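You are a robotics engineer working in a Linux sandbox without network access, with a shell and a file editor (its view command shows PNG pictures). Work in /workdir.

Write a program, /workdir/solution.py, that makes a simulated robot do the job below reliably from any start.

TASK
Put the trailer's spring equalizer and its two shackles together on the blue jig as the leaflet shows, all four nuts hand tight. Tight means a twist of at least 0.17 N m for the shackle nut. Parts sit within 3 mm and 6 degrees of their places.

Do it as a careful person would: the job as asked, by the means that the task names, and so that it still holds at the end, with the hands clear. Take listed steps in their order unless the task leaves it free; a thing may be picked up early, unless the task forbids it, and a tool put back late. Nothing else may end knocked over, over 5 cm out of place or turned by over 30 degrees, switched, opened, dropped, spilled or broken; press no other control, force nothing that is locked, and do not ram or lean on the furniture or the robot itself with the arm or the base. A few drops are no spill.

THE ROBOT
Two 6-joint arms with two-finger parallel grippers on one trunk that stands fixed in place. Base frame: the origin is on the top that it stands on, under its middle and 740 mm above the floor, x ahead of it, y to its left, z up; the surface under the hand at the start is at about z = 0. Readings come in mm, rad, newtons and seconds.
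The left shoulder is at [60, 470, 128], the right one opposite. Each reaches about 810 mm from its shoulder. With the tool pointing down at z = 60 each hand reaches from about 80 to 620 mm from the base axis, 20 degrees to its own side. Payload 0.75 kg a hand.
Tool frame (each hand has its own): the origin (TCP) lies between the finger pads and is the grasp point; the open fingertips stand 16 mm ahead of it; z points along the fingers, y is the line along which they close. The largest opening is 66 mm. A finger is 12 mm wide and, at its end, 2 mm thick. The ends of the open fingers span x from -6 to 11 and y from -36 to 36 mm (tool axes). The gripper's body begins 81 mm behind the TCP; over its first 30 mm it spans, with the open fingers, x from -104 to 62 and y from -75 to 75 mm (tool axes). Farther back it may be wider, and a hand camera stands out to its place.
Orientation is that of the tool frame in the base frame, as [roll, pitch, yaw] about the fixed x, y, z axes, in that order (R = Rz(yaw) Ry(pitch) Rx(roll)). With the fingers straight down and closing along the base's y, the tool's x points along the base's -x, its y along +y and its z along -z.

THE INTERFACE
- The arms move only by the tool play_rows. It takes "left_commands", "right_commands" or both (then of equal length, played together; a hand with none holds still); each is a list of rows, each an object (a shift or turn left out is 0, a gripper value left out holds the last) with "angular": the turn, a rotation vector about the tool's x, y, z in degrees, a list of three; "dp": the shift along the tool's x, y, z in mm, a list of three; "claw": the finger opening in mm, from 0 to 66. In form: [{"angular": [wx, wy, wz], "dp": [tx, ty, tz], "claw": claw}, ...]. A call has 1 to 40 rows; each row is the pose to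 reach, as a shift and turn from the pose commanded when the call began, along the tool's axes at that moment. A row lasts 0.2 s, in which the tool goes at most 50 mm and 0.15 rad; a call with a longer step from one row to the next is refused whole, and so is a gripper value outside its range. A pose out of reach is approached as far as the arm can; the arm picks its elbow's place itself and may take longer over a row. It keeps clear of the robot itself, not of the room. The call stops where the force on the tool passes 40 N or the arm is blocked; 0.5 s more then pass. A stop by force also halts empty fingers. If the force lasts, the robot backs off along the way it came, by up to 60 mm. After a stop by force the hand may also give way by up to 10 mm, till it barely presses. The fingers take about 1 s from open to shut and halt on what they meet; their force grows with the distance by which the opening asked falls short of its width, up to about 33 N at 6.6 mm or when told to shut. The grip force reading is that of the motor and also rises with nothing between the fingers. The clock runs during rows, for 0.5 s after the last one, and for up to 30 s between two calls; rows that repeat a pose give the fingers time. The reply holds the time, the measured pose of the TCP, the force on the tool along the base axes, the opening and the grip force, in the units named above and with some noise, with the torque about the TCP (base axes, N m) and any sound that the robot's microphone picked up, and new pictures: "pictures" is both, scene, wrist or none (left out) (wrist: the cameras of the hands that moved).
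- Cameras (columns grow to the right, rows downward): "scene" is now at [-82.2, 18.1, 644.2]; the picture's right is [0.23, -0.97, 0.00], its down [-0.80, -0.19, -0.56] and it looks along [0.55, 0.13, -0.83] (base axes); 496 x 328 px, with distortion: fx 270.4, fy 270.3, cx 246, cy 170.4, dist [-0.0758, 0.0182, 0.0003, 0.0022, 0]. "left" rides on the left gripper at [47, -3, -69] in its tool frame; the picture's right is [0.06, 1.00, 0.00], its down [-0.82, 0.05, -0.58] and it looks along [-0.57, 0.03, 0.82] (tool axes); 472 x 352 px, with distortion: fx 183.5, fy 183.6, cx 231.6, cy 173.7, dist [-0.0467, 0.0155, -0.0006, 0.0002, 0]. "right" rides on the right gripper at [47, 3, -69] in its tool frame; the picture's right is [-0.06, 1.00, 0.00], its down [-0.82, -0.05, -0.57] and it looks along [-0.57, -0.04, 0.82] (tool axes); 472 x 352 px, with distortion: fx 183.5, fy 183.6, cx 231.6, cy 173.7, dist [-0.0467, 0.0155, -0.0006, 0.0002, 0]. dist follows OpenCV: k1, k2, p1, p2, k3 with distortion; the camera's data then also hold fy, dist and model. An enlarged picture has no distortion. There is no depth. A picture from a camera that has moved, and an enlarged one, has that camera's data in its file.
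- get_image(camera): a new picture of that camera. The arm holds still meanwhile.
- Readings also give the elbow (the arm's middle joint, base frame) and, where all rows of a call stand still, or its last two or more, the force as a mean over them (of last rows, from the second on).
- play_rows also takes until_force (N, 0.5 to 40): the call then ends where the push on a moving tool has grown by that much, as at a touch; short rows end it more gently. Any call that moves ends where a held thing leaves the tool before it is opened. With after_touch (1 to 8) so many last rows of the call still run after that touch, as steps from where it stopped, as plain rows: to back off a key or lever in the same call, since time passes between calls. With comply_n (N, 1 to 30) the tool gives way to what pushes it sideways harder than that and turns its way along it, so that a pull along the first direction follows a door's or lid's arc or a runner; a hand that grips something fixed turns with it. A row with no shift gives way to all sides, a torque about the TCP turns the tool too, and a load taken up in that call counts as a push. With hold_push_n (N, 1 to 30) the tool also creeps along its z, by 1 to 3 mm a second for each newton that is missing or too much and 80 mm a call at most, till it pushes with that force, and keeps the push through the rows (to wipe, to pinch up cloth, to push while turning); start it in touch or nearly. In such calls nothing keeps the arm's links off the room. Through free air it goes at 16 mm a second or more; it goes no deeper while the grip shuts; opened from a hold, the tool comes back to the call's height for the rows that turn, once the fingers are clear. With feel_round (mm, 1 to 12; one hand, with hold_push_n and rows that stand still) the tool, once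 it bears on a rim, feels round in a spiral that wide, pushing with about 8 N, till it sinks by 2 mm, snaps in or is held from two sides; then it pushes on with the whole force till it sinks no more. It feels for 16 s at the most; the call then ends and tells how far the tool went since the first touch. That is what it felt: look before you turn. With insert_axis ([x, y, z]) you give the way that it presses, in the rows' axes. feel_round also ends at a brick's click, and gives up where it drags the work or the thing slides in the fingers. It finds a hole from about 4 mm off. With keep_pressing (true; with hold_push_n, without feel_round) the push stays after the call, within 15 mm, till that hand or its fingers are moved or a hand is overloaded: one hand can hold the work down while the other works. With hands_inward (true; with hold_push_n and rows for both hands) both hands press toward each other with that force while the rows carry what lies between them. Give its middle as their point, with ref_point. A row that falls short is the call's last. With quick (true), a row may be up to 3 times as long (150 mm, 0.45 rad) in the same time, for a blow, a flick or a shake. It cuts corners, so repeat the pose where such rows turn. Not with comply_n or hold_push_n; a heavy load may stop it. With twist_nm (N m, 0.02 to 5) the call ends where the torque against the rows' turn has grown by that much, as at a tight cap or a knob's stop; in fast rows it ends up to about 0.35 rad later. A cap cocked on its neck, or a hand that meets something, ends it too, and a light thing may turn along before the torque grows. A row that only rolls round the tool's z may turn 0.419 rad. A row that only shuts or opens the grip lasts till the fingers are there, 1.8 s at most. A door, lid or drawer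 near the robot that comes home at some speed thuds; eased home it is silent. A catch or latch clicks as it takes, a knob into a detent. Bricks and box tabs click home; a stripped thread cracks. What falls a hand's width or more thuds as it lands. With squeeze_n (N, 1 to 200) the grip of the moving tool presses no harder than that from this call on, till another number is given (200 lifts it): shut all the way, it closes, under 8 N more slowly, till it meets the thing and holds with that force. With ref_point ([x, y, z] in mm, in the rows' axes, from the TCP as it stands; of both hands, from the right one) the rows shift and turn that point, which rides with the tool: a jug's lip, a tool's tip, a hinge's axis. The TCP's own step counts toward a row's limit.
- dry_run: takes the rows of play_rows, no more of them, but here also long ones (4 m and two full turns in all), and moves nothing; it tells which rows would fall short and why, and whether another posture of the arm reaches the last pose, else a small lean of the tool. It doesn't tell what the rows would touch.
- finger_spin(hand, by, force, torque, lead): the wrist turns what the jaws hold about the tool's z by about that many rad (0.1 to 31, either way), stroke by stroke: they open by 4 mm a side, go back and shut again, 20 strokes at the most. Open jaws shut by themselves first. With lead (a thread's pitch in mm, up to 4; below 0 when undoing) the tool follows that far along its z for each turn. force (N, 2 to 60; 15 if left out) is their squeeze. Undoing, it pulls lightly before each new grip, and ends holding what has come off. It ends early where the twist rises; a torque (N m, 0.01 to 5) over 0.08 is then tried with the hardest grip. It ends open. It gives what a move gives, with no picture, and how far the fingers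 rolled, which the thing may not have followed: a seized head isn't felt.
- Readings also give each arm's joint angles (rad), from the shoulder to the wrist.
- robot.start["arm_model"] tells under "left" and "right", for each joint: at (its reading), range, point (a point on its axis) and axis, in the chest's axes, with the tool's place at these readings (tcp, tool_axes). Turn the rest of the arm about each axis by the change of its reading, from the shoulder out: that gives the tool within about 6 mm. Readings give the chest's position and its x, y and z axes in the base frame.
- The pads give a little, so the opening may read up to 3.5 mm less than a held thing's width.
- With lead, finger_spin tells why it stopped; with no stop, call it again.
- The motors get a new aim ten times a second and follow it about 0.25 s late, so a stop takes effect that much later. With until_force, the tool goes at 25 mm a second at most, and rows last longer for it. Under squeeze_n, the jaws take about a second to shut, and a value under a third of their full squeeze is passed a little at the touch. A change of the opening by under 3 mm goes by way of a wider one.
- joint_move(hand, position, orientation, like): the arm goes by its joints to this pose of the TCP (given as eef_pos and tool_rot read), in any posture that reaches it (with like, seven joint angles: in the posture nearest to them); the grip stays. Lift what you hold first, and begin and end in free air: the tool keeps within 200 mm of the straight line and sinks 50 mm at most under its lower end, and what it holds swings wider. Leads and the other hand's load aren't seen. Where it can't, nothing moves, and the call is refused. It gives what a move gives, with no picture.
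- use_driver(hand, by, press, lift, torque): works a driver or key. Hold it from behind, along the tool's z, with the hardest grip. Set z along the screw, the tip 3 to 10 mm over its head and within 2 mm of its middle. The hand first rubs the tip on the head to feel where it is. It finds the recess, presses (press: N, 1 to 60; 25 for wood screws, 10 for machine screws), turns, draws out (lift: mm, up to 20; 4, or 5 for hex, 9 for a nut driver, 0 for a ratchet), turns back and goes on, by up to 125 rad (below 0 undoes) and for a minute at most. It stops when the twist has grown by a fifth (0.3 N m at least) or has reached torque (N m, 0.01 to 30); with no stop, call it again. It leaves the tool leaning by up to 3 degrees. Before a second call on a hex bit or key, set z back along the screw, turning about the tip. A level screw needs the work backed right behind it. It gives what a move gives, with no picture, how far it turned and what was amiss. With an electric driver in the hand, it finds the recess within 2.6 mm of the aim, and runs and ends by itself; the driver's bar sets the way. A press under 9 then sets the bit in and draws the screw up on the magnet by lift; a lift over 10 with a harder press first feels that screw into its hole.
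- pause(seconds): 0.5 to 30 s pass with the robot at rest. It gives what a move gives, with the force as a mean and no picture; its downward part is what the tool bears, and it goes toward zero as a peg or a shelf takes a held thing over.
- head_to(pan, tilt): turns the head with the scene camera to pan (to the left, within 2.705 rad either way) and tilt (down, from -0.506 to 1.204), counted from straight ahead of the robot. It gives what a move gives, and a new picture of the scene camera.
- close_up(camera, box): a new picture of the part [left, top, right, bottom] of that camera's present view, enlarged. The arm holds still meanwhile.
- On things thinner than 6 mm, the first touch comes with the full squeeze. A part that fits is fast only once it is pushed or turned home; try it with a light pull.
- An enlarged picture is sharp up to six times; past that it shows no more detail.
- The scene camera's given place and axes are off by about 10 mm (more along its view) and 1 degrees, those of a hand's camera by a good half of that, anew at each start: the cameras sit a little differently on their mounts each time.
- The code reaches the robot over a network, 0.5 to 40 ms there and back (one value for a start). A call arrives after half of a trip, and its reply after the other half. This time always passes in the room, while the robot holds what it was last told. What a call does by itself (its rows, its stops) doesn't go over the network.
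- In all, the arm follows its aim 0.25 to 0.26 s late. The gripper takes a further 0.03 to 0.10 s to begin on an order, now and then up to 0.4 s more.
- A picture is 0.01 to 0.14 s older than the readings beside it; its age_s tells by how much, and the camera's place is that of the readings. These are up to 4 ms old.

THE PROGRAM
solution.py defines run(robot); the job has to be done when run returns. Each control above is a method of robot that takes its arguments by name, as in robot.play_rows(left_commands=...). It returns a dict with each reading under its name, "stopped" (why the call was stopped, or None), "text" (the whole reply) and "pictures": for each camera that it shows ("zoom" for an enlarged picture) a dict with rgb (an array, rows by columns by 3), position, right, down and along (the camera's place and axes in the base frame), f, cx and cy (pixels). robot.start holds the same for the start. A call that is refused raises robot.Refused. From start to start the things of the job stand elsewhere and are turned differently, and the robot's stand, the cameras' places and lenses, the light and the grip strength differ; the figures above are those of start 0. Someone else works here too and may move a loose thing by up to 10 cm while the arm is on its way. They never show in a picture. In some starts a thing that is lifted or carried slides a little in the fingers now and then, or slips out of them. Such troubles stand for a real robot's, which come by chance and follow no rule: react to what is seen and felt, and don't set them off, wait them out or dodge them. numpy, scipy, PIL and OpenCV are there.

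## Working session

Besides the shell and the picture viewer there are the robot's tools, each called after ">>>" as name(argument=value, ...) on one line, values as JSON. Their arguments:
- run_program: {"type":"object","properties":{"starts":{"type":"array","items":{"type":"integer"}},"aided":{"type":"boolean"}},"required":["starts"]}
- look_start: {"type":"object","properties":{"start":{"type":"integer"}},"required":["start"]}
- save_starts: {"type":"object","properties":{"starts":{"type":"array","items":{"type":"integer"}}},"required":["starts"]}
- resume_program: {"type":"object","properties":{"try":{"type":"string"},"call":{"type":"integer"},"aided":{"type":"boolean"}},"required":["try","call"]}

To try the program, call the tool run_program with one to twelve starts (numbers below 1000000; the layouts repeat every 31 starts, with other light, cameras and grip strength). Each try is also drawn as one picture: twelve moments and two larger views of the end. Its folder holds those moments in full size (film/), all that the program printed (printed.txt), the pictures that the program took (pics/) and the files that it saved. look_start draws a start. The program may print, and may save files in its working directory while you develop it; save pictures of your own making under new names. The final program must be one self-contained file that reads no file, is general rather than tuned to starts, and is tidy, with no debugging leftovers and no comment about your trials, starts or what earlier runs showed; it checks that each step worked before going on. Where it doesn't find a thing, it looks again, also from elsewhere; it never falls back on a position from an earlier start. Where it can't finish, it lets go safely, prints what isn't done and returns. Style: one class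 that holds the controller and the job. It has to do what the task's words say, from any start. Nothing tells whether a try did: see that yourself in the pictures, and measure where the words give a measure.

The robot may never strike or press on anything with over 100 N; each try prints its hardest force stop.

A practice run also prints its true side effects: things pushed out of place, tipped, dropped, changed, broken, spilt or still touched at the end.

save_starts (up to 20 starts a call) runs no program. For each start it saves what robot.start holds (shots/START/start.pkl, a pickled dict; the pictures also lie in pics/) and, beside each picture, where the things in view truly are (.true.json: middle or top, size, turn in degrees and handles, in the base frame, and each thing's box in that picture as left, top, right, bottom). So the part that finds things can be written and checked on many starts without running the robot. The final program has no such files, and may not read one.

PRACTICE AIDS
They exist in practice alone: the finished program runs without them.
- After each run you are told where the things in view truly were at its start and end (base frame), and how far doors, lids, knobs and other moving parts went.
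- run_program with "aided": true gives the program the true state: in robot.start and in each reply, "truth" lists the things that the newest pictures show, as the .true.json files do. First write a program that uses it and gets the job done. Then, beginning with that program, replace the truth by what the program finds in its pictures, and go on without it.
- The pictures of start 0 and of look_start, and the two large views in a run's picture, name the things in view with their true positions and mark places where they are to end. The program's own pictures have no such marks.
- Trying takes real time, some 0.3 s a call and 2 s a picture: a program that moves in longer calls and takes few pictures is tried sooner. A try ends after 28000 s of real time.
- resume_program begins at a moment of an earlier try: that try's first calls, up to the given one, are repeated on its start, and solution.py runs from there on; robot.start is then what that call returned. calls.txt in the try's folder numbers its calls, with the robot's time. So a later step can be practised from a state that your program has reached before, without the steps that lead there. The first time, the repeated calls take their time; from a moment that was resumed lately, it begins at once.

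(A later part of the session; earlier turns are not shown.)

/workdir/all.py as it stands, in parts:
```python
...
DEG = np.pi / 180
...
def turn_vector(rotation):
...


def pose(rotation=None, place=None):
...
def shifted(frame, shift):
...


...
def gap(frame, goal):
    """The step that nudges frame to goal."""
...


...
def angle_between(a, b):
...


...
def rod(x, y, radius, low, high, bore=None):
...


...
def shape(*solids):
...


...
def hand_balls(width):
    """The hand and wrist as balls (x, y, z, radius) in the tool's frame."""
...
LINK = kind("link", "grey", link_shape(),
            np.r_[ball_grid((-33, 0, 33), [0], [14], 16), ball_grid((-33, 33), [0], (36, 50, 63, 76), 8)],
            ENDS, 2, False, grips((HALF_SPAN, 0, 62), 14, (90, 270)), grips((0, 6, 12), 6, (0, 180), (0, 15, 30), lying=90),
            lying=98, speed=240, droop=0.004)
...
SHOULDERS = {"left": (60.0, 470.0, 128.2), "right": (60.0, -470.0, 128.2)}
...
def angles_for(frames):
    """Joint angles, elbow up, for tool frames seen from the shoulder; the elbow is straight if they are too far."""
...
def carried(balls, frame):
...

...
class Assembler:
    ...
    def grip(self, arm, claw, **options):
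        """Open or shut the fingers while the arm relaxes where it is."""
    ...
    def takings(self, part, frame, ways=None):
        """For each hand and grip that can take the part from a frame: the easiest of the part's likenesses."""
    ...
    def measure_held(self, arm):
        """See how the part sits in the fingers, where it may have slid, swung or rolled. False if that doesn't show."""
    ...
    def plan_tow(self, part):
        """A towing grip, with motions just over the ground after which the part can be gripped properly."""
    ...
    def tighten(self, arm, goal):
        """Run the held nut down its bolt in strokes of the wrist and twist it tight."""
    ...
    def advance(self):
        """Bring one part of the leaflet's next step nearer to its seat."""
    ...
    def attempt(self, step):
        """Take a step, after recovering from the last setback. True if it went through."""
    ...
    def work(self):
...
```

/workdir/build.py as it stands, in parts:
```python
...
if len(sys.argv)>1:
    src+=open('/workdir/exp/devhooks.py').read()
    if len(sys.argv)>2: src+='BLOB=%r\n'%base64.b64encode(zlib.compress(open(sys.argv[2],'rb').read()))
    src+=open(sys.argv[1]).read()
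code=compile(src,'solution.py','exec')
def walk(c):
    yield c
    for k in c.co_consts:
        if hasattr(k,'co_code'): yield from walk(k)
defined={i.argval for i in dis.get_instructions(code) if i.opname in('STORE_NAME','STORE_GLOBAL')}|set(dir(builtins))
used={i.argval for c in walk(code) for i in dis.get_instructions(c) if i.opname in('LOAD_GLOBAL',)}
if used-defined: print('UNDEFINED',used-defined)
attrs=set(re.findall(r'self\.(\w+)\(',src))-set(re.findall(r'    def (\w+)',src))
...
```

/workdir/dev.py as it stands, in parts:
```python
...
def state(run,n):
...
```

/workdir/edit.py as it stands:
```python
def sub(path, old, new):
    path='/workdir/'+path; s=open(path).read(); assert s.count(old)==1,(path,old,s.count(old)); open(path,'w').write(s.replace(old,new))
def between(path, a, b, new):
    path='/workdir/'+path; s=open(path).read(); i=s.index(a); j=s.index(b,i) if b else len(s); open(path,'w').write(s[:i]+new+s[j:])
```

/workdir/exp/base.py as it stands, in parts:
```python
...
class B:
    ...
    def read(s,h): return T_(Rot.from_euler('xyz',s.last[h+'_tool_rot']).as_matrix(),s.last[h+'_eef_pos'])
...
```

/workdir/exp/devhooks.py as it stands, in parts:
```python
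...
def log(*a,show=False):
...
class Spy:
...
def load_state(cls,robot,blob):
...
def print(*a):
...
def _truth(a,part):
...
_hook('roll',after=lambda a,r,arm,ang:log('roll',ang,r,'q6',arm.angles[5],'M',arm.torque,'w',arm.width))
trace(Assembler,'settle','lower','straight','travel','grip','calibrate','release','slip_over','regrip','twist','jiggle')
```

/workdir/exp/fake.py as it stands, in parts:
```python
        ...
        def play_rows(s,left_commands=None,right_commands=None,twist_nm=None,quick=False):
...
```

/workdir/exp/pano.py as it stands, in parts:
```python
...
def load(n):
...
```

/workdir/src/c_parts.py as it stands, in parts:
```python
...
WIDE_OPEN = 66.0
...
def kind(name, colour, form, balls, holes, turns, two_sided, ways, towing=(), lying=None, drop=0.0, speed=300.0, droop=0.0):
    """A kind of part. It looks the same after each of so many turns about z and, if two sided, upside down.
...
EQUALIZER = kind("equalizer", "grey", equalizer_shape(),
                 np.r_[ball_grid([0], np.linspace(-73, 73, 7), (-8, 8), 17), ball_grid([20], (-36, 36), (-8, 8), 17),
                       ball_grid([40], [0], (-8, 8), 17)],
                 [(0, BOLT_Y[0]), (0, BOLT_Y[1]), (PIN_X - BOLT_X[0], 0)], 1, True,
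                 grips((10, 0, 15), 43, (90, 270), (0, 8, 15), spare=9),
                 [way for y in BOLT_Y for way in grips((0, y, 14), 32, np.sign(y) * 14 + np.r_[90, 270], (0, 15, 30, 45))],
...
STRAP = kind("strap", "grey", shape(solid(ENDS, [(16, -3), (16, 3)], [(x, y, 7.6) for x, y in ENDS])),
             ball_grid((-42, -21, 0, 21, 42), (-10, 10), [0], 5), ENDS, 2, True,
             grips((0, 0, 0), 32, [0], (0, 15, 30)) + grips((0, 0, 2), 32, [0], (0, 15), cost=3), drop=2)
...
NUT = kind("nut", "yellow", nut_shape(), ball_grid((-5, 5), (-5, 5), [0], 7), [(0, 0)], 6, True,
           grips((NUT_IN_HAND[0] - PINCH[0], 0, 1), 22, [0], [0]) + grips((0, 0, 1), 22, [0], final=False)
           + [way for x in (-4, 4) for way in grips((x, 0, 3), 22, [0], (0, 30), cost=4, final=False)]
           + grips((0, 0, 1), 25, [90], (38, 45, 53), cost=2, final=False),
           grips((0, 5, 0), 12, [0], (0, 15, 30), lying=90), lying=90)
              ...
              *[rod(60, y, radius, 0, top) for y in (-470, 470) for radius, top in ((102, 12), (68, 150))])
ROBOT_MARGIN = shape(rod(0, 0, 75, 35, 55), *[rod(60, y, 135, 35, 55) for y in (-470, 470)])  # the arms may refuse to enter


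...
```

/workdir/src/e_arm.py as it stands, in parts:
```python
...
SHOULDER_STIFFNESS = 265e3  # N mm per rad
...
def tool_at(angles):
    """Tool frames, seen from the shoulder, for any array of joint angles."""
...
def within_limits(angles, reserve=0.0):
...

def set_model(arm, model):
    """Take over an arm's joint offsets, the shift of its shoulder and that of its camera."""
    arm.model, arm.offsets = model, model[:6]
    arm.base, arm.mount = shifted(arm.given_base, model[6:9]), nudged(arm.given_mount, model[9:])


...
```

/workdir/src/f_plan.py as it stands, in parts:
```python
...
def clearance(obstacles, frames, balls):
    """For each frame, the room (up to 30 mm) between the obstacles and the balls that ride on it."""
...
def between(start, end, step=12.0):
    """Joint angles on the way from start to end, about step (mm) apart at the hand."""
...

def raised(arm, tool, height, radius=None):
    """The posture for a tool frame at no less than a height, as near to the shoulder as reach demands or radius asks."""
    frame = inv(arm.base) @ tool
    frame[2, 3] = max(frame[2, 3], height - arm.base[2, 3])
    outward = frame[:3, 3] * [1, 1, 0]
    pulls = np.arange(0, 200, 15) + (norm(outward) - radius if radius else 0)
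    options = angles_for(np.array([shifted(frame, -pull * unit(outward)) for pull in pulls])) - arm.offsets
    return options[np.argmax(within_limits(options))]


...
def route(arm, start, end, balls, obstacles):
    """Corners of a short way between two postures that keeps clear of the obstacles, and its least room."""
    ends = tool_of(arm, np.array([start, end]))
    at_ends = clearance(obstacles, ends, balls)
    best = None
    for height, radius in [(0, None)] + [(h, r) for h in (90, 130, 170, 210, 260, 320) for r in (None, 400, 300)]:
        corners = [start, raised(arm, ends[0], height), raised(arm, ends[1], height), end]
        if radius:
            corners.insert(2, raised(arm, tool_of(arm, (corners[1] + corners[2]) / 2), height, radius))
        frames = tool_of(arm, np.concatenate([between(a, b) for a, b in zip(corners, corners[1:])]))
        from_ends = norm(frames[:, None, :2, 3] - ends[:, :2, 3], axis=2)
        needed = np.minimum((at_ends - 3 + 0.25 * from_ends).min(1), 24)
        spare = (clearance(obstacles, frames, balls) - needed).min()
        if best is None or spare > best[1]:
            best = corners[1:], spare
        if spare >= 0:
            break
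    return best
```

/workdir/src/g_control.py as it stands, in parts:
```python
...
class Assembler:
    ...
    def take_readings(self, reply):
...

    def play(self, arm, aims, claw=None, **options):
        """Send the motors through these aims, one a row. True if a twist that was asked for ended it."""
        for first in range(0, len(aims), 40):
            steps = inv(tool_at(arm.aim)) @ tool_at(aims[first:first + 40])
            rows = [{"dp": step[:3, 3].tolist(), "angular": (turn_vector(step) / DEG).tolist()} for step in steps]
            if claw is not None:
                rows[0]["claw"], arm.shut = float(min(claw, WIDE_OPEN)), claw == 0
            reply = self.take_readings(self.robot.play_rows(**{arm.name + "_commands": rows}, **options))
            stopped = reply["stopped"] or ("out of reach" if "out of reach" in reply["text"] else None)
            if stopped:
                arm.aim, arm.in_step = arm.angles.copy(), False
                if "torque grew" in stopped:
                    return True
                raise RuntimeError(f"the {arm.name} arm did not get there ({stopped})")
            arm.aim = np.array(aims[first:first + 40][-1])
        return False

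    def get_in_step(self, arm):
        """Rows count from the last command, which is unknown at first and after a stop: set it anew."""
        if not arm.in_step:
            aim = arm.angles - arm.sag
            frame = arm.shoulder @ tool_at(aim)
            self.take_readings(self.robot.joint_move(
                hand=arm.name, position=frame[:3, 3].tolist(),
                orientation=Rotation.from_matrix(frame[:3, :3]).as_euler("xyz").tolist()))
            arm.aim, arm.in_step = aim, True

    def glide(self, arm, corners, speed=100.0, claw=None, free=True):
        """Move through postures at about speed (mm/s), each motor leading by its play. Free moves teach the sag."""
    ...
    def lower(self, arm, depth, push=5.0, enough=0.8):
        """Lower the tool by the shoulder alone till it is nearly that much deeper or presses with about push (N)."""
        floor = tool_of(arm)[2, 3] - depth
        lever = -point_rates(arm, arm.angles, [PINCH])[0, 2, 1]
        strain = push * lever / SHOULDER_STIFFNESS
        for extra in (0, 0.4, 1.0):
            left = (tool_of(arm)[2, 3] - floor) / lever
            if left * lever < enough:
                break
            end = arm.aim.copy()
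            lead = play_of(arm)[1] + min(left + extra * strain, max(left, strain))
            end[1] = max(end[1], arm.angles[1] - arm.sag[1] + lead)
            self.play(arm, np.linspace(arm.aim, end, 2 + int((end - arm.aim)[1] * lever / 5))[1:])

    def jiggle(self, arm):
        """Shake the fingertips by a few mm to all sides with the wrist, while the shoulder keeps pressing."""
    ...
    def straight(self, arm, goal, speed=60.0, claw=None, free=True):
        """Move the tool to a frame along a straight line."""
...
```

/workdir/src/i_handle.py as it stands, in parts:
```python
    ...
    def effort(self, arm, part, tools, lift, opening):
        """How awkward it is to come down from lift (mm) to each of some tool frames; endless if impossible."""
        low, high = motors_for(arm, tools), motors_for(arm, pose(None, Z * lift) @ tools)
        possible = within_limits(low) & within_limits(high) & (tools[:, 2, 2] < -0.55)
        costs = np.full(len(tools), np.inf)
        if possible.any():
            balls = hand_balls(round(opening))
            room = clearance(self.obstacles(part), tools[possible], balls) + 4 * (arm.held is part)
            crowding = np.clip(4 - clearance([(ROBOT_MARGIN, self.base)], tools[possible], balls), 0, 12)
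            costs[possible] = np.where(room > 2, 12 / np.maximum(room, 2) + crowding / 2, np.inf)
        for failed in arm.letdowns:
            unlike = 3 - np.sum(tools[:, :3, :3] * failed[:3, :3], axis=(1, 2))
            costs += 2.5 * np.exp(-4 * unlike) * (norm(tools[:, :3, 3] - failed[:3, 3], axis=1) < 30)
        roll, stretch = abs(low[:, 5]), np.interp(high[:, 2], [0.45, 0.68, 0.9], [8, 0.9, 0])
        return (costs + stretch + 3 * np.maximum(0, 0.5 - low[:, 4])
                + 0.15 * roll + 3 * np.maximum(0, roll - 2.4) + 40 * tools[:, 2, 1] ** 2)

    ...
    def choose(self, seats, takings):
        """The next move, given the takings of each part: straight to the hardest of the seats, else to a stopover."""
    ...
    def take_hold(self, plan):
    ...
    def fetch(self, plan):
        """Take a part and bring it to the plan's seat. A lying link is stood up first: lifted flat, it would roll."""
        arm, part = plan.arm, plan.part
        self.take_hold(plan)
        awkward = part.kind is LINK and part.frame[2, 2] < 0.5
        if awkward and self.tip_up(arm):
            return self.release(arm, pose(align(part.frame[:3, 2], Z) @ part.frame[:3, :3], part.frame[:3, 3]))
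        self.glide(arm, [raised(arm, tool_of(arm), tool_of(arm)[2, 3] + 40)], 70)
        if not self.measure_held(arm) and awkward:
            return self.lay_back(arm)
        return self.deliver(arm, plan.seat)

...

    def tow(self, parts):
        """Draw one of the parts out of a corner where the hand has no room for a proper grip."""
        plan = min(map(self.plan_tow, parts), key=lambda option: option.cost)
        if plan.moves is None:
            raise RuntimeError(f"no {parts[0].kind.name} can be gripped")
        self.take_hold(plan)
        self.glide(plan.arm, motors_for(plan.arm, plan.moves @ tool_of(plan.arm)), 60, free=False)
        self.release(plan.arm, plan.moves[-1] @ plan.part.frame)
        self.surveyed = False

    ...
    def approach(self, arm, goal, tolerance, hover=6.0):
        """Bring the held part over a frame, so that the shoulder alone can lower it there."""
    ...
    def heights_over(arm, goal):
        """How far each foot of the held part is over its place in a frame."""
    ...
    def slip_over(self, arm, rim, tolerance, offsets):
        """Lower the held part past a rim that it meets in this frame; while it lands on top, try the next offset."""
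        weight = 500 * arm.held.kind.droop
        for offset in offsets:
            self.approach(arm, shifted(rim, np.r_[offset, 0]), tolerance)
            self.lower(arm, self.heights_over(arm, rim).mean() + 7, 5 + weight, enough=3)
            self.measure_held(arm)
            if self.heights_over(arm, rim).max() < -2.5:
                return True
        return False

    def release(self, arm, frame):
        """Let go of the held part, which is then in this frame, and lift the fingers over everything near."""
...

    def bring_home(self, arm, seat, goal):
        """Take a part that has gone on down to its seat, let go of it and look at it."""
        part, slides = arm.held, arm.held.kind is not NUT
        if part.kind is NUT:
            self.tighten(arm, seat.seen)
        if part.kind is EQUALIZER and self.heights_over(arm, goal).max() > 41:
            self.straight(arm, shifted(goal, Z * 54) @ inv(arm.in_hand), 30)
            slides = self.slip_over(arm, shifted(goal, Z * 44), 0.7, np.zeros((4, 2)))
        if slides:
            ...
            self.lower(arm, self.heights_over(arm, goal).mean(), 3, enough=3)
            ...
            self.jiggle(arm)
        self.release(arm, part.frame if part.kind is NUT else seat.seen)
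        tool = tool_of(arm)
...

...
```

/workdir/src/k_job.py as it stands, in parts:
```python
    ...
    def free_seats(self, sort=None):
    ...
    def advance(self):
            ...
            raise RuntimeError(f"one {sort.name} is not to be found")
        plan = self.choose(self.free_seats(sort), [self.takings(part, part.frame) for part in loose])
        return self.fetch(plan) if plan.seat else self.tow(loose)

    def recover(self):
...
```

```bash
cd /workdir; for r in runs/01[3-9]_* runs/02[0-5]_*; do [ -f $r/log.txt ] || continue; awk -v r=$r '/PLAN equalizer/ && !/stopover/{on=1; print r} /PLAN strap/{on=0} on && /HELD|SEAT|Setback|slip_over/' $r/log.txt | sed -E 's/ +/ /g; s/\[ /[/g; s/ in \[[^]]*\]//; s/ [lr] \[.*//' | cut -c1-110 | grep -v -E "HELD .* (6|7)[0-9]\.[0-9]\] " ; done | head -90
```

```text
runs/014_start7
 raise Setback(f"the {arm.name} arm stopped: {reply['stopped'] or 'out of reach'}")
<run_path>.Setback: the left arm stopped: stopped in row 4 (left hand): the force on the tool passed its limit
runs/016_start7
 22 444.9 fit#4 measure_held<slip_over 0.88 151 [-0.0 0.1 0.1 0.5 -1.3 -0.3] cpu 0.05
 22 444.9 slip_over calls 7 ->
 31 457.2 fit#5 measure_held<slip_over 0.88 161 [-0.2 0.0 0.1 0.6 -1.6 -0.3] cpu 0.04
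 31 457.2 slip_over calls 8 ->
runs/022_start0
 293 486.2 HELD [29.0 25.0 148.9] tilt 2.89 w 42.50 true [28 25 149] -90.0 4
 297 490.8 HELD [29.4 2.6 113.5] tilt 1.15 w 42.50 true [29 3 114] -90.0 1
 297 490.8 slip_over calls 3 ->
 302 498.0 Setback: the left arm did not get there (stopped in row 4 (left hand): the force on the tool passed
 309 507.9 SEAT equalizer True True [0.6 -0.9 -0.3] [1.4 0.5 0.5] true [30 -1 56] -90.0 0
runs/022_start13
 263 401.8 HELD [28.1 25.7 144.1] tilt 0.92 w 42.90 true [28 26 145] -90.0 1
 267 406.3 HELD [28.8 0.3 114.3] tilt 0.97 w 42.90 true [29 0 115] -90.0 1
 267 406.3 slip_over calls 3 ->
 269 408.9 Setback: the left arm did not get there (stopped in row 4 (left hand): the force on the tool passed
 277 424.3 SEAT equalizer True True [0.9 -0.0 -0.8] [0.9 0.4 0.7] true [31 0 56] -91.0 0
runs/022_start6
 248 398.3 HELD [-246.8 129.5 55.3] tilt 0.73 w 41.20 true [-248 128 54] 89.0 1
 251 411.0 HELD [31.8 -26.4 153.3] tilt 0.11 w 41.20 true [31 -25 154] -90.0 0
 255 415.0 HELD [29.7 -0.9 113.4] tilt 1.00 w 41.20 true [29 0 114] -90.0 1
 255 415.0 slip_over calls 3 ->
 264 425.4 HELD [30.6 -0.8 99.9] tilt 0.52 w 41.20 true [30 0 100] -90.0 1
 270 431.2 HELD [30.8 -1.1 102.9] tilt 0.38 w 41.20 true [30 0 104] -90.0 1
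 275 435.7 HELD [30.7 -1.2 102.5] tilt 0.47 w 41.20 true [30 0 103] -90.0 1
 280 440.6 HELD [30.1 -0.9 98.2] tilt 0.42 w 41.20 true [30 0 99] -90.0 0
 285 445.6 HELD [29.2 -1.9 99.1] tilt 0.30 w 41.20 true [29 -1 100] -90.0 0
 291 451.4 HELD [31.1 -3.8 99.4] tilt 0.45 w 41.20 true [31 -2 100] -90.0 0
 301 462.3 HELD [31.4 -0.7 98.1] tilt 0.61 w 41.20 true [31 1 98] -90.0 0
 306 467.2 HELD [29.2 -0.2 99.4] tilt 0.48 w 41.20 true [29 1 100] -90.0 0
 312 473.8 HELD [28.6 -2.9 99.4] tilt 0.62 w 41.20 true [28 -2 100] -90.0 0
 318 480.2 HELD [31.2 -1.9 97.9] tilt 0.33 w 41.20 true [31 -1 98] -90.0 0
 318 480.2 Setback: a equalizer does not go on.
 324 488.6 SEAT equalizer True True [0.6 -0.5 -0.4] [1.2 -0.5 0.3] true [30 0 56] -90.0 0
runs/022_start8
runs/022_start8
 370 563.1 HELD [29.1 170.7 59.4] tilt 0.19 w 41.60 true [27 171 59] 0.0 1
runs/022_start8
runs/022_start8
runs/022_start8
runs/022_start8
 443 660.7 HELD [28.3 170.5 59.6] tilt 0.22 w 41.70 true [27 171 59] 0.0 1
runs/022_start8
runs/022_start8
runs/022_start8
 501 736.2 HELD [28.3 171.1 59.7] tilt 0.41 w 41.60 true [27 171 59] 0.0 0
runs/022_start8
runs/022_start8
 536 782.3 HELD [28.1 171.0 59.7] tilt 0.23 w 41.70 true [26 171 59] 0.0 1
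runs/022_start8
runs/023_start0
 246 408.7 HELD [28.6 26.9 145.3] tilt 1.08 w 42.80 true [29 26 146] -90.0 1
 250 413.0 HELD [28.5 2.0 111.6] tilt 1.01 w 42.80 true [28 2 112] -90.0 1
 250 413.0 slip_over calls 3 -> True
 252 415.5 Setback: the left arm did not get there (stopped in row 4 (left hand): the force on the tool passed
 259 425.2 SEAT equalizer True True [0.6 -1.1 -0.6] [1.8 0.5 0.6] true [30 -1 56] -90.0 0
runs/023_start10
 268 450.0 HELD [-249.0 27.7 48.9] tilt 0.83 w 40.90 true [-250 28 48] 90.0 1
runs/023_start10
 289 489.9 HELD [30.6 -25.7 147.7] tilt 0.59 w 42.00 true [31 -26 148] -90.0 1
 293 494.0 HELD [29.5 0.7 114.2] tilt 0.66 w 42.00 true [30 1 114] -90.0 1
 293 494.0 slip_over calls 3 -> True
 300 502.1 HELD [29.5 0.2 92.8] tilt 0.22 w 42.00 true [30 0 93] -90.0 1
 300 502.1 slip_over calls 6 -> True
 305 508.1 SEAT equalizer True True [-0.3 -0.1 -0.1] [0.6 1.3 0.4] true [30 0 56] -90.0 0
runs/023_start6
 244 391.5 HELD [-246.4 129.8 59.4] tilt 0.95 w 41.00 true [-248 128 58] 90.0 0
 247 404.1 HELD [29.9 -23.9 150.0] tilt 0.69 w 41.00 true [29 -23 150] -90.0 1
 251 408.0 HELD [28.9 1.1 118.1] tilt 1.04 w 41.00 true [29 2 117] -90.0 1
 251 408.0 slip_over calls 3 -> True
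 256 413.9 HELD [30.1 -1.3 93.0] tilt 1.11 w 41.00 true [29 -1 93] -90.0 1
 256 413.9 slip_over calls 4 -> True
 261 420.0 SEAT equalizer True True [0.5 -1.5 0.0] [1.2 -0.4 0.4] true [30 -1 56] -90.0 0
runs/025_start39
 278 446.1 HELD [29.8 26.2 146.1] tilt 0.62 w 42.70 true [31 27 146] -90.0 1
 282 451.1 HELD [29.3 -0.9 115.2] tilt 0.79 w 42.70 true [31 0 115] -90.0 1
 282 451.1 slip_over calls 3 -> True
 283 452.7 Setback: the left arm did not get there (stopped in row 4 (left hand): the force on the tool passed
 291 468.4 SEAT equalizer True True [-0.2 -0.2 -0.5] [0.9 0.6 0.9] true [30 0 56] -90.0 0
runs/025_start45
 251 413.7 HELD [28.2 25.4 141.7] tilt 1.15 w 43.00 true [28 25 142] -90.0 1
 255 418.1 HELD [28.2 0.8 109.2] tilt 1.49 w 43.00 true [28 1 110] -90.0 1
 255 418.1 slip_over calls 3 -> True
 257 421.0 Setback: the left arm did not get there (stopped in row 6 (left hand): the force on the tool passed
 265 436.6 SEAT equalizer True False [-0.2 1.1 43.9] [1.0 44.7 0.3] true [29 2 100] -90.0 0
runs/025_start45
 284 460.7 HELD [28.6 0.1 99.7] tilt 0.79 w 42.00 true [28 1 100] -90.0 1
```

```bash
cd /workdir; W=100 ./lg 025_start45 250 308 "fit#"; 
```

```text
 251 413.7 fit#72 measure_held<w 0.88 221 [-0.1 -0.0 -0.0 -0.1 0.0 0.0]
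 252 413.7 fit#73 sight_seat<put_on 0.87 119 [-0.6 0.2 -0.9 -0.0 -0.0 -0.0]
 255 418.1 fit#74 measure_held<w 0.88 220 [0.1 0.0 0.1 -0.0 -0.1 0.0]
 265 436.6 fit#75 measure<check_seat 0.75 464 [0.4 0.9 44.7 -0.8 -0.5 0.5]
 267 439.9 fit#76 measure<locate 0.88 247 [0.3 -0.4 -0.7 0.8 -0.1 0.1]
 267 439.9 fit#77 measure<locate 0.89 251 [0.3 -0.4 -0.8 0.9 -0.3 0.1]
 284 460.7 fit#78 measure_held<w 0.87 172 [0.1 0.0 -1.2 0.5 -0.6 -0.0]
 289 466.3 fit#79 measure_held<w 0.88 174 [-0.0 -0.0 0.1 0.1 -0.5 -0.0]
 295 472.6 fit#80 measure_held<w 0.89 171 [-0.1 0.0 0.0 0.1 -0.5 -0.1]
 301 478.9 fit#81 measure_held<w 0.87 174 [-0.1 -0.0 -0.0 -0.1 -0.2 0.0]
 305 483.4 fit#82 measure<check_seat 0.45 230 [2.3 -0.2 50.8 -1.9 0.0 -0.6]
 307 486.5 fit#83 measure<check_seat 0.78 351 [1.5 -0.1 0.5 -0.3 0.2 -0.9]
```

```bash
cd /workdir; W=140 ./lg 025_start36 75 335 "PLAN|  ! " | cut -c1-190 | sed -E 's/left hand out of reach, approached as far as the arm can//' | head -30; cat > /tmp/t.py <<'E'
from dev import *
for n in (82,104,125):
    a=state('025_start36',n); L=[p for p in a.parts if p.kind is LINK and not p.seat][0]
    t=time.time(); T=a.takings(L,L.frame); print([(o.arm.name[0],round(angle_between(o.grip.frame[:3,2],-Z)/DEG),round(o.cost,1)) for o in T], L.frame[:3,2], (inv(a.base)@L.frame)[:3,3])
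    print([(o.arm.name[0],round(o.cost,1)) for o in a.takings(L,L.frame,LINK.towing)])
    p=a.plan_tow(L); print(p.cost,None if p.moves is None else gap(L.frame,p.moves[-1]@L.frame),time.time()-t)
R=pickle.load(open('runs/025_start36/replies.pkl','rb'))
for n,k,r in R:
    if 'out of reach' in r['text']:
        f=pose(Rotation.from_euler('xyz',r['left_tool_rot']).as_matrix(),r['left_eef_pos']); B=carried(hand_balls(36),f); d=norm(B[:,:2]-[60,470],axis=1)-B[:,3]; i=d.argmin()
        print(f[:3,3],'z',f[:3,2],'q',angles_for(inv(pose(None,SHOULDERS['left']))@f),'nearest %.0f at z %.0f'%(d[i],B[i,2]),hand_balls(36)[i])
E
./py /tmp/t.py
```

```text
 82 145.3 PLAN link left [-238.2 335.7 18.2] -> [-23.0 73.0 19.0] tilt 53.00 cost 10.79
 86 161.4 ! play_rows None [": row 9 (row 9: the arm would meet the robot's body; sh
 104 173.4 PLAN link left [-238.2 335.6 18.2] -> [-23.0 73.0 19.0] tilt 53.00 cost 12.56
 107 201.1 ! play_rows None [": row 3 (row 3: the arm would meet the robot's body; s
 125 213.1 PLAN link left [-238.2 335.7 18.2] -> [-23.0 73.0 19.0] tilt 53.00 cost 13.25
 128 240.7 ! play_rows None [": row 9 (row 9: the arm would meet the robot's body; s
 146 252.8 PLAN link left [-238.2 335.7 18.2] -> [-23.0 73.0 19.0] tilt 45.00 cost 14.89
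 149 284.9 ! play_rows None [": row 5 (row 5: the arm would meet the robot's body; s
 167 297.1 PLAN link left [-238.2 335.7 18.2] -> [-23.0 73.0 19.0] tilt 53.00 cost 15.75
 170 332.6 ! play_rows None [": row 9 (row 9: the arm would meet the robot's body; s
 188 344.6 PLAN link left [-238.2 335.7 18.2] -> [-23.0 73.0 19.0] tilt 53.00 cost 17.39
 191 376.2 ! play_rows None [": row 3 (row 3: the arm would meet the robot's body; s
 209 388.2 PLAN link left [-238.2 335.6 18.2] -> [-23.0 73.0 19.0] tilt 53.00 cost 18.23
 212 421.3 ! play_rows None [": row 9 (row 9: the arm would meet the robot's body; s
 230 433.3 PLAN link left [-238.2 335.7 18.2] -> [-23.0 73.0 19.0] tilt 45.00 cost 19.71
 233 468.3 ! play_rows None [": row 5 (row 5: the arm would meet the robot's body; s
 251 480.5 PLAN link left [-238.2 335.7 18.2] -> [-23.0 73.0 19.0] tilt 53.00 cost 20.76
 254 515.5 ! play_rows None [": row 11 (row 11: the arm would meet the robot's body;
 272 527.5 PLAN link left [-238.2 335.7 18.2] -> [-23.0 73.0 19.0] tilt 45.00 cost 22.21
 275 564.5 ! play_rows None [": row 5 (row 5: the arm would meet the robot's body; s
 293 576.8 PLAN link left [-238.2 335.7 18.2] -> [-23.0 73.0 19.0] tilt 53.00 cost 23.27
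 296 616.1 ! play_rows None [": row 9 (row 9: the arm would meet the robot's body; s
 314 628.1 PLAN link left [-238.2 335.7 18.2] -> [-23.0 73.0 19.0] tilt 53.00 cost 24.53
 317 663.7 ! play_rows None [": row 3 (row 3: the arm would meet the robot's body; s
[('l', 53, np.float64(10.1)), ('l', 53, np.float64(11.3)), ('l', 45, np.float64(11.9))] [-0.93  0.34 -0.14] [117.39 301.89  18.6 ]
[('l', np.float64(1.4)), ('l', np.float64(1.7)), ('l', np.float64(2.5)), ('l', np.float64(6.1))]
12.60264693236255 [-74.73   9.05  -0.02  -0.     0.     2.4 ] 6.481445550918579
[('l', 53, np.float64(9.4)), ('l', 53, np.float64(10.7)), ('l', 45, np.float64(12.1))] [-0.93  0.34 -0.13] [116.07 300.54  17.82]
[('l', np.float64(1.4)), ('l', np.float64(1.6)), ('l', np.float64(2.4)), ('l', np.float64(5.1))]
12.369800679958901 [-74.77   9.13   0.56  -0.     0.     2.4 ] 5.241356134414673
[('l', 53, np.float64(10.8)), ('l', 53, np.float64(12.0)), ('l', 45, np.float64(12.1))] [-0.93  0.34 -0.13] [115.75 300.52  17.78]
[('l', np.float64(1.4)), ('l', np.float64(1.7)), ('l', np.float64(2.4)), ('l', np.float64(5.3))]
12.53621986417065 [-74.69   9.18   0.56  -0.     0.     2.4 ] 5.413650751113892
[ 27.3 301.2  69.3] z [ 0.64 -0.21 -0.73] q [-2.48 -0.2   2.58  0.63  1.29  0.59] nearest 94 at z 150 [ 18. -62. -96.  19.]
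[ 24.2 304.2  74. ] z [ 0.64 -0.22 -0.74] q [-2.5  -0.22  2.58  0.61  1.32 -2.54] nearest 92 at z 155 [-18.  62. -96.  19.]
[ 27.7 301.   69.1] z [ 0.64 -0.21 -0.74] q [-2.47 -0.2   2.58  0.63  1.29  0.59] nearest 93 at z 150 [ 18. -62. -96.  19.]
[ 23.5 303.9  72.7] z [ 0.73 -0.24 -0.63] q [-2.57 -0.1   2.56  0.66  1.38 -2.67] nearest 97 at z 145 [-18.  62. -96.  19.]
[ 24.8 302.3  67.8] z [ 0.65 -0.21 -0.73] q [-2.49 -0.18  2.58  0.62  1.29  0.59] nearest 95 at z 149 [ 18. -62. -96.  19.]
[ 25.7 303.3  73.8] z [ 0.65 -0.21 -0.73] q [-2.49 -0.21  2.58  0.62  1.32 -2.54] nearest 93 at z 155 [-18.  62. -96.  19.]
[ 25.1 303.4  69.8] z [ 0.64 -0.21 -0.73] q [-2.49 -0.2   2.58  0.62  1.3   0.59] nearest 93 at z 151 [ 18. -62. -96.  19.]
[ 21.2 305.4  73.9] z [ 0.73 -0.24 -0.63] q [-2.58 -0.1   2.56  0.65  1.39 -2.66] nearest 98 at z 147 [-18.  62. -96.  19.]
[ 30.2 300.   69.8] z [ 0.64 -0.21 -0.74] q [-2.46 -0.21  2.59  0.63  1.29  0.6 ] nearest 93 at z 151 [ 18. -62. -96.  19.]
[ 22.4 304.9  73.3] z [ 0.74 -0.24 -0.63] q [-2.58 -0.09  2.56  0.65  1.39 -2.66] nearest 98 at z 146 [-18.  62. -96.  19.]
[ 25.  302.4  69. ] z [ 0.65 -0.21 -0.73] q [-2.49 -0.19  2.58  0.62  1.3   0.58] nearest 94 at z 150 [ 18. -62. -96.  19.]
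[ 26.6 303.   74.4] z [ 0.65 -0.22 -0.73] q [-2.49 -0.22  2.58  0.62  1.32 -2.54] nearest 92 at z 155 [-18.  62. -96.  19.]
```

```bash
cd /workdir; cat > /tmp/e.py <<'E'
from edit import *
C='src/c_parts.py'; G='src/g_control.py'; I='src/i_handle.py'; K='src/k_job.py'; A='src/e_arm.py'; F='src/f_plan.py'
sub(C,"""ROBOT_MARGIN = shape(rod(0, 0, 75, 35, 55), *[rod(60, y, 135, 35, 55) for y in (-470, 470)])  # the arms may refuse to enter
""","""ROBOT_MARGIN = shape(rod(0, 0, 75, 35, 55),  # the arms may refuse to enter this
                     *[rod(60, y, radius, 35, top) for y in (-470, 470) for radius, top in ((135, 55), (95, 185))])
""")
sub(A,'''def set_model(arm, model):''','''def easy_bend(part):
    """With an elbow straighter than this, holding this part or none, mere friction may read as a collision."""
    return 0.7 + (20 * part.kind.droop if part else 0)


def set_model(arm, model):''')
between(G,'    def play(self','    def get_in_step','''    def play(self, arm, aims, claw=None, **options):
        """Send the motors through these aims, one a row. True if a twist that was asked for ended it."""
        aims, false_alarms = np.array(aims), 0
        while len(aims):
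            steps = inv(tool_at(arm.aim)) @ tool_at(aims[:40])
            rows = [{"dp": step[:3, 3].tolist(), "angular": (turn_vector(step) / DEG).tolist()} for step in steps]
            if claw is not None:
                rows[0]["claw"], arm.shut = float(min(claw, WIDE_OPEN)), claw == 0
            reply = self.take_readings(self.robot.play_rows(**{arm.name + "_commands": rows}, **options))
            stopped = reply["stopped"] or ("out of reach" if "out of reach" in reply["text"] else None)
            if not stopped:
                arm.aim, aims = aims[:40][-1], aims[40:]
                continue
            arm.aim, arm.in_step = arm.angles.copy(), False
            if "torque grew" in stopped:
                return True
            false_alarms += 1
            if "force on the tool" not in stopped or arm.angles[2] > easy_bend(arm.held) + 0.1 or false_alarms > 3:
                raise RuntimeError(f"the {arm.name} arm did not get there ({stopped})")
            self.get_in_step(arm)
            aims = aims[norm(aims[:40] - arm.aim, axis=1).argmin():]
        return False

''')
sub(F,'''def raised(arm, tool, height, radius=None):
    """The posture for a tool frame at no less than a height, as near to the shoulder as reach demands or radius asks."""''','''def raised(arm, tool, height, radius=None, bend=0.0):
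    """The posture for a tool frame at no less than a height, drawn in as far as reach, radius or the elbow's bend ask."""''')
sub(F,"return options[np.argmax(within_limits(options))]","return options[np.argmax(within_limits(options) & (options[:, 2] > bend))]")
sub(F,"""    at_ends = clearance(obstacles, ends, balls)
""","""    at_ends = clearance(obstacles, ends, balls)
    bends = np.minimum([start[2], end[2]], easy_bend(arm.held) + 0.1) - 0.01
""")
sub(F,"corners = [start, raised(arm, ends[0], height), raised(arm, ends[1], height), end]","corners = [start, *[raised(arm, tool, height, bend=bend) for tool, bend in zip(ends, bends)], end]")
sub(I,"""        roll, stretch = abs(low[:, 5]), np.interp(high[:, 2], [0.45, 0.68, 0.9], [8, 0.9, 0])""",
"""        roll, stretch = abs(low[:, 5]), np.interp(easy_bend(part) - high[:, 2], [-0.2, 0.02, 0.6], [0, 0.9, 19])""")
between(I,'    def bring_home','        self.release(arm, part.frame if part.kind is NUT','''    def ease_down(self, arm, goal):
        """Lower the held part to a frame, jiggling it where it catches. True if it gets there."""
        for _ in range(2):
            self.lower(arm, self.heights_over(arm, goal).mean(), 3, enough=3)
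            if self.heights_over(arm, goal).mean() < 3:
                return True
            self.jiggle(arm)
        return self.heights_over(arm, goal).mean() < 4

    def onto_bushings(self, arm, goal):
        """Work the equalizer over the bushings. False if it won't go: it then hovers there, to find its own way."""
        rim = shifted(goal, Z * 44)
        for _ in range(3):
            if (self.heights_over(arm, rim).max() < -3 or self.slip_over(arm, rim, 0.7, [(0, 0)])
                    or self.ease_down(arm, shifted(rim, -8 * Z))):
                return True
        self.approach(arm, rim, 0.7, 10)
        return False

    def bring_home(self, arm, seat, goal):
        """Take a part that has gone on down to its seat, let go of it and look at it."""
        part = arm.held
        if part.kind is NUT:
            self.tighten(arm, seat.seen)
        elif part.kind is not EQUALIZER or self.onto_bushings(arm, goal):
            self.straight(arm, shifted(goal, Z * part.kind.drop) @ inv(arm.in_hand), 40, free=False)
        if part.kind is STRAP:  # it may catch where the bolts' threads end
            self.ease_down(arm, goal)
''')
sub(I,"""        weight = 500 * arm.held.kind.droop
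""","")
sub(I,"+ 7, 5 + weight, enough=3)","+ 7, 5, enough=3)")
sub(G,"""        strain = push * lever / SHOULDER_STIFFNESS
""","""        strain = push * lever / SHOULDER_STIFFNESS + (arm.held.kind.droop if arm.held else 0)
""")
between(I,'    def tow(self','        self.take_hold(plan)\n        self.glide(plan.arm','''    def tow(self, plan):
        """Draw a part out of a corner where the hand has no room for a proper grip."""
''')
sub(K,"""        plan = self.choose(self.free_seats(sort), [self.takings(part, part.frame) for part in loose])
        return self.fetch(plan) if plan.seat else self.tow(loose)
""","""        takings = [self.takings(part, part.frame) for part in loose]
        plan = self.choose(self.free_seats(sort), takings)
        hardship = min(options[0].cost for options in takings if options) if plan.seat else np.inf
        if hardship > 7:
            towing = min(map(self.plan_tow, loose), key=lambda option: option.cost)
            if towing.cost < hardship + 2:
                return self.tow(towing)
        if plan.seat is None:
            raise RuntimeError(f"no {sort.name} can be gripped")
        return self.fetch(plan)
""")
E
PYTHONPATH=. python3 /tmp/e.py; sed -n '/def tow/,/surveyed/p' src/i_handle.py; (./py exp/plans.py 0 1 2 3 4 5 6 7 & ./py exp/plans.py 8 9 10 11 12 13 14 15; wait) 2>&1 | sort -n
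```

```text
    def tow(self, plan):
        """Draw a part out of a corner where the hand has no room for a proper grip."""
        self.take_hold(plan)
        self.glide(plan.arm, motors_for(plan.arm, plan.moves @ tool_of(plan.arm)), 60, free=False)
        self.release(plan.arm, plan.moves[-1] @ plan.part.frame)
        self.surveyed = False
0 [405  15] 25s Ll0:1 Ll53*:9 (arc 16) Lr0:1 Br30:3 Br15:2 Bl30:3 Bl0:2 Bl0:2 El15:13 Sr0:2 Sr0*:14 Sl0:7 Wr30:8 Wr8:5 Wr0:5 Wr0*:18 Wl0:10 Nr0:7 Nr45*:17 Nl0:6
1 [355 -35] 11s Ll0:1 Ll30:3 Bl15:2 Br15:2 Br0:2 Bl30:3 Bl0:2 El15*:5 Er15:4 Sr15:3 Sr0:2 Wr30:6 Wr15:6 Wr0:5 Wr0:5 Nr0:6 Nr0:11
2 [355 -35] 8s Lr0:1 Ll0:1 Br15:2 Bl38:4 Bl30:3 Bl15:2 Bl0:2 El8*:5 Er15:4 Sr15:3 Sr0:2 Wr30:6 Wr15:6 Wr0:5 Wr0:5 Nr0:6 Nr0:6
3 [355 -85] 11s Lr0:1 Ll15:1 Bl15:2 Br0:2 Br15:2 Bl45:5 Bl38:5 El15*:5 Er8:3 Sr0:2 Sr0:2 Wr8:5 Wr0:5 Wr0:5 Wr0:5 Nr0:7 Nr15*:19 Nr0:6
4 [305 -35] 9s Lr15:1 Ll0:1 Bl30:3 Bl30:3 Bl15:2 Bl0:2 Bl45:7 El15:8 Sr15:3 Sr0:2 Wr15:6 Wr8:5 Wr0:5 Wr0:5 Nr0:7 Nr15*:11 Nr0:6
5 [355 -35] 15s Ll53:8 (arc 16) Ll53:10 (arc 16) Bl38:4 Bl30:3 Bl30:3 Bl15:2 Bl45:7 El8*:7 Er8:6 Sr15:3 Sr0:2 Wr30:6 Wr15:6 Wr0:5 Wr0:5 Nr38*:17 Nr0:6 Nl45*:18 Nl0:6
6 [405 -85] 9s Lr15:1 Lr0:1 Br15:2 Br30:3 Br45:4 Bl38:5 Bl15:2 El15*:7 Er15:4 Sr15:2 Sr0:2 Wr15:6 Wr8:5 Wr0:5 Wr0:5 Nr0:7 Nr0:10
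7 [405  15] 17s Lr0:1 Ll0:1 Bl15:3 Bl30:3 Bl30:3 Bl0:2 Bl0:2 El15:14 Sr0:2 Sr0*:14 Sl0:7 Wr30:8 Wr8:5 Wr0:5 Wr0*:18 Wl0:10 Nr0:7 Nr0:6
8 [355 -35] 14s Ll30:2 Ll45:6 (arc 16) Bl15:2 Bl38:4 Bl30:3 Bl30:3 Bl45:7 El15*:6 Er15:4 Sr15:3 Sr0:2 Wr30:6 Wr15:6 Wr0:5 Wr0:5 Nr0:6 Nl0:11
9 [305 -35] 9s Ll30:2 Ll0:1 Br15:3 Br15:3 Bl15:2 Bl0:2 Bl15:3 El0*:6 Er8:4 Sr15:3 Sr0:2 Wr15:6 Wr8:5 Wr0:5 Wr0:5 Nr0:7 Nr0:6
10 [355 -85] 10s Lr0:1 Ll15:1 Br0:2 Bl15:2 Br0:2 Bl45:5 Bl38:4 FAIL equalizer [[471, 140, 31]] Sr0:2 Sr0:2 Wr8:5 Wr0:5 Wr0:5 Wr0:5 Nr0:7 Nr0:12
11 [355 -35] 7s Lr15:1 Ll0:1 Br15:2 Bl38:4 Bl30:3 Bl15:2 Br53:6 El15*:7 Er15:5 Sr15:3 Sr0:2 Wr30:6 Wr15:6 Wr0:5 Wr0:5 Nl0:6 Nr0:6
12 [355 -35] 8s Ll30:2 Ll0:1 Br15:2 Bl38:4 Bl30:3 Bl15:2 Bl45:9 El15*:5 Er15:4 Sr15:3 Sr0:2 Wr30:6 Wr15:6 Wr0:5 Wr0:5 Nl0:6 Nr0:6
13 [355 -35] 7s Ll30:2 Ll0:1 Br15:2 Bl15:2 Bl38:4 Bl30:3 Bl53:7 El8*:5 Er15:4 Sr15:3 Sr0:2 Wr30:6 Wr15:6 Wr0:5 Wr0:5 Nl0:6 Nl0:6
14 [355 -35] 14s Lr0:1 Ll0:1 Br15:2 Br15:3 Bl30:3 Bl30:3 Bl45:8 El8*:5 Er15:4 Sr15:3 Sr0:2 Wr30:6 Wr15:6 Wr0:5 Wr0:5 Nr0:11 Nr15*:12 Nr0:6
15 [405 -85] 7s Ll45:4 Ll53:6 (arc 16) Br15:2 Br15:2 Br38:4 Bl38:5 Bl45:5 El15*:9 Er15:4 Sr15:2 Sr0:2 Wr15:6 Wr8:5 Wr0:5 Wr0:5 Nr0:6 Nr0:6
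```

```bash
cd /workdir; sed -i '/^R=pickle/,$d' /tmp/t.py; sed -i 's/for n in (82,104,125)/for n in (82,)/' /tmp/t.py; ./py /tmp/t.py; ./py exp/fake.py 0 5 3 2>&1 | tail -4
python3 - <<'E'
import re
s=open('build.py').read()
s=s.replace("""    if len(sys.argv)>2: src+='BLOB=%r\\n'%base64.b64encode(zlib.compress(open(sys.argv[2],'rb').read()))
""","""    if len(sys.argv)>2:
        B={}
        for f in sys.argv[2:]:
            run,n=f.split(':'); t=[float(l.split()[1]) for l in open(f'/workdir/runs/{run}/log.txt') if l.split()[0]==n and 'STATE' in l][-1]
            B[t]=base64.b64encode(zlib.compress(open(f'/workdir/runs/{run}/state/{n}.pkl','rb').read()))
        src+='BLOBS=%r\\n'%B
    else: src+='BLOBS={}\\n'
""")
open('build.py','w').write(s)
s=open('exp/devhooks.py').read()
s+='''def begin(robot):
    robot=Spy(robot); t=robot.start['time']
    return load_state(Assembler,robot,BLOBS[min(BLOBS,key=lambda k:abs(k-t))]) if t>5 else Assembler(robot)
'''
s=s.replace("'twist','jiggle')","'twist','jiggle','ease_down','onto_bushings')")
open('exp/devhooks.py','w').write(s)
E
cat > exp/full.py <<'E'
def run(robot):
    a=begin(robot)
    try: a.work()
    except Exception: log(traceback.format_exc()[-500:],show=True)
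    pickle.dump(a.robot.replies,open('replies.pkl','wb'))
E
cat > exp/t8.py <<'E'
def run(robot):
    a=begin(robot)
    def test(arm,seat,goal):
        rim=shifted(goal,Z*44); res=[]
        log('first',a.ease_down(arm,shifted(rim,-8*Z)),a.heights_over(arm,rim),show=True)
        for off in [(0,0),(1.5,0),(-1.5,0),(0,1.5),(0,-1.5),(0,0),(2,2),(-2,2),(2,-2),(-2,-2),(0,0)]:
            a.straight(arm,shifted(rim,Z*10)@inv(arm.in_hand),30,free=False)
            c=STATE.calls; ok=a.slip_over(arm,rim,0.7,[off]); c2=STATE.calls; h=a.heights_over(arm,rim); ok2=ok or a.ease_down(arm,shifted(rim,-8*Z)); a.measure_held(arm)
            log(off,ok,h,ok2,c2-c,STATE.calls-c2,a.heights_over(arm,rim),_truth(a,arm.held),show=True)
        raise KeyError
    a.bring_home=test
    try: a.advance()
    except Exception: log(traceback.format_exc()[-200:],show=True)
    pickle.dump(a.robot.replies,open('replies.pkl','wb'))
E
ls runs/025_start45/state | sort -n | tr '\n' ' '; W=100 ./lg 025_start45 256 267
```

```text
[('l', 53, np.float64(10.1)), ('l', 53, np.float64(11.3)), ('l', 45, np.float64(11.9))] [-0.93  0.34 -0.14] [117.39 301.89  18.6 ]
[('l', np.float64(1.4)), ('l', np.float64(1.7)), ('l', np.float64(2.5)), ('l', np.float64(8.3))]
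12.916362450343339 [-41.57 -17.22  -0.02   0.     0.     0.  ] 6.079530477523804
5 cpu 29 sim 831 calls 445 Ll Lr Ll Ll Bl Bl Bl Bl Bl El* Er Sr Sr Wr Wr Wr Wr Nr Nr Nr* Nl Nl* Nl {'Done: the equalizer and both shackles are tog': 1}
3 cpu 18 sim 806 calls 432 Lr Ll Bl Br Br Bl Bl El* Er Sr Sr Wr Wr Wr Wr Nr Nr Nr* Nr Nr {'Setback: one nut is not to be found.': 1, 'Done: the equalizer and both shackles are tog': 1}
0.pkl 61.pkl 69.pkl 78.pkl 89.pkl 101.pkl 113.pkl 125.pkl 138.pkl 151.pkl 164.pkl 175.pkl 189.pkl 201.pkl 216.pkl 225.pkl 238.pkl 248.pkl 257.pkl 305.pkl 307.pkl 332.pkl 345.pkl 358.pkl 371.pkl 381.pkl 394.pkl 406.pkl 418.pkl 428.pkl 443.pkl 454.pkl 466.pkl 476.pkl 545.pkl 559.pkl 626.pkl 639.pkl 700.pkl 712.pkl 720.pkl 731.pkl 797.pkl  256 419.4 straight calls 1 -> l [19.9 -0.5 115.2] w 43.00 F [-2.7 2.5 -12.0] sag [0 46 7 4 3 0]
 257 421.0 ! play_rows stopped in row 6 (left hand): the force on the tool passed its limit at 40 N 
 257 421.0 Setback: the left arm did not get there (stopped in row 6 (left hand): the force on the t
 257 421.0 STATE advance
 258 422.5 ! pause None ['stops so far: 1, the hardest at 40 N']
 259 423.8 ! play_rows None ['stops so far: 1, the hardest at 40 N']
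 259 423.8 grip calls 1 -> l [20.1 -1.7 124.4] w 52.10 F [18.5 -25.0 5.2] sag [0 38 7 4 3 0]
 260 425.0 ! play_rows None ['stops so far: 1, the hardest at 40 N']
 260 425.0 straight calls 1 -> l [20.9 -4.9 146.0] w 52.10 F [13.1 -17.2 4.5] sag [0 30 7 4 3 0]
 260 425.0 release calls 2 -> l [20.9 -4.9 146.0] w 52.10 F [13.1 -17.2 4.5] sag [0 30 7 4 3 0]
 261 426.3 ! play_rows None ['stops so far: 1, the hardest at 40 N']
 261 426.3 straight calls 1 -> l [20.6 -6.3 175.8] w 52.10 F [12.0 -18.6 7.4] sag [0 30 7 4 3 0]
 262 427.0 ! joint_move None ['stops so far: 1, the hardest at 40 N']
 263 432.2 ! play_rows None ['stops so far: 1, the hardest at 40 N']
 263 432.2 travel calls 1 -> l [-34.7 511.3 274.2] w 52.10 F [-3.7 -0.8 -2.6] sag [1 23 6 2 4 2]
 264 436.6 ! play_rows None ['stops so far: 1, the hardest at 40 N']
 264 436.6 travel calls 2 -> r [10.4 -5.5 128.7] w 66.10 F [-1.6 -2.0 -3.2] sag [-1 23 11 1 -3 -3]
 265 436.6 fit#75 measure<check_seat 0.75 464 [0.4 0.9 44.7 -0.8 -0.5 0.5]
 265 436.6 SEAT equalizer True False [-0.2 1.1 43.9] [1.0 44.7 0.3] true [29 2 100] -90.0 0
 265 436.6 PLAN equalizer right [9.8 1.1 99.9] -> [10.0 0.0 56.0] tilt 8.00 cost 3.41
 266 439.9 ! play_rows None ['stops so far: 1, the hardest at 40 N']
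 266 439.9 travel calls 1 -> r [18.0 10.3 154.3] w 66.10 F [4.9 7.6 3.9] sag [0 18 14 0 -5 1]
 267 439.9 fit#76 measure<locate 0.88 247 [0.3 -0.4 -0.7 0.8 -0.1 0.1]
 267 439.9 fit#77 measure<locate 0.89 251 [0.3 -0.4 -0.8 0.9 -0.3 0.1]
 267 439.9 LOCATED [30.1 0.8 99.3] tilt 0.83 true [29 2 100] -90.0 0
```

```bash
cd /workdir; cat > /tmp/e.py <<'E'
from edit import *
I='src/i_handle.py'
sub(I,"tools[possible], balls), 0, 12)","tools[possible], balls), 0, 24)")
E
PYTHONPATH=. python3 /tmp/e.py; ./py /tmp/t.py; (./py exp/plans.py 1 3 5 & ./py exp/plans.py 6 10 14; wait) 2>&1 | sort -n
cat > exp/t8.py <<'E'
def run(robot):
    a=begin(robot)
    def test(arm,seat,goal):
        rim=shifted(goal,Z*44); res=[]
        for k,off in enumerate([(0,0),(1.5,0),(-1.5,0),(0,1.5),(0,-1.5),(0,0),(2,2),(-2,2),(2,-2),(-2,-2),(0,0)]):
          try:
            if k: a.straight(arm,shifted(rim,Z*10)@inv(arm.in_hand),30,free=False)
            c=STATE.calls; ok=a.slip_over(arm,rim,0.7,[off]); c2=STATE.calls; h=a.heights_over(arm,rim); ok2=ok or a.ease_down(arm,shifted(rim,-8*Z)); a.measure_held(arm)
            log(off,ok,h,ok2,c2-c,STATE.calls-c2,a.heights_over(arm,rim),_truth(a,arm.held),show=True)
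          except RuntimeError as e: log(str(e)[:70],show=True); a.get_in_step(arm)
        raise KeyError
    try:
        if robot.start['time']>400: a.bring_home=test; a.advance()
        else:
            for _ in range(3):
                if a.free_seats()[0].kind in (LINK,EQUALIZER): a.attempt(a.advance)
    except Exception: log(traceback.format_exc()[-200:],show=True)
    pickle.dump(a.robot.replies,open('replies.pkl','wb'))
E
python3 build.py exp/t8.py 025_start45:248 025_start34:222 025_start36:82
```

```text
[('l', 53, np.float64(10.1)), ('l', 53, np.float64(11.3)), ('l', 45, np.float64(13.1))] [-0.93  0.34 -0.14] [117.39 301.89  18.6 ]
[('l', np.float64(1.4)), ('l', np.float64(1.7)), ('l', np.float64(2.5)), ('l', np.float64(12.6))]
12.916362450343339 [-41.57 -17.22  -0.02   0.     0.     0.  ] 6.500052213668823
1 [355 -35] 13s Ll0:1 Ll30:3 Bl15:2 Br15:2 Br0:2 Bl30:3 Bl0:2 El15*:5 Er15:4 Sr15:3 Sr0:2 Wr30:6 Wr15:6 Wr0:5 Wr0:5 Nr0:6 Nr0:11
3 [355 -85] 12s Lr0:1 Ll15:1 Bl15:2 Br0:2 Br15:2 Bl45:5 Bl38:5 El15*:5 Er8:3 Sr0:2 Sr0:2 Wr8:5 Wr0:5 Wr0:5 Wr0:5 Nr0:7 Nr38*:20 Nr0:6
5 [355 -35] 15s Ll53:8 (arc 16) Ll53:10 (arc 16) Bl38:4 Bl30:3 Bl30:3 Bl15:2 Bl45:7 El8*:7 Er8:6 Sr15:3 Sr0:2 Wr30:6 Wr15:6 Wr0:5 Wr0:5 Nr38*:17 Nr0:6 Nl45*:18 Nl0:6
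6 [405 -85] 10s Lr15:1 Lr0:1 Br15:2 Br30:3 Br45:4 Bl38:5 Bl15:2 El15*:7 Er15:4 Sr15:2 Sr0:2 Wr15:6 Wr8:5 Wr0:5 Wr0:5 Nr0:7 Nr0:10
10 [355 -85] 10s Lr0:1 Ll15:1 Br0:2 Bl15:2 Br0:2 Bl45:5 Bl38:4 FAIL equalizer [[471, 140, 31]] Sr0:2 Sr0:2 Wr8:5 Wr0:5 Wr0:5 Wr0:5 Nr0:7 Nr0:12
14 [355 -35] 14s Lr0:1 Ll0:1 Br15:2 Br15:3 Bl30:3 Bl30:3 Bl45:8 El8*:5 Er15:4 Sr15:3 Sr0:2 Wr30:6 Wr15:6 Wr0:5 Wr0:5 Nr0:11 Nr15*:12 Nr0:6
```

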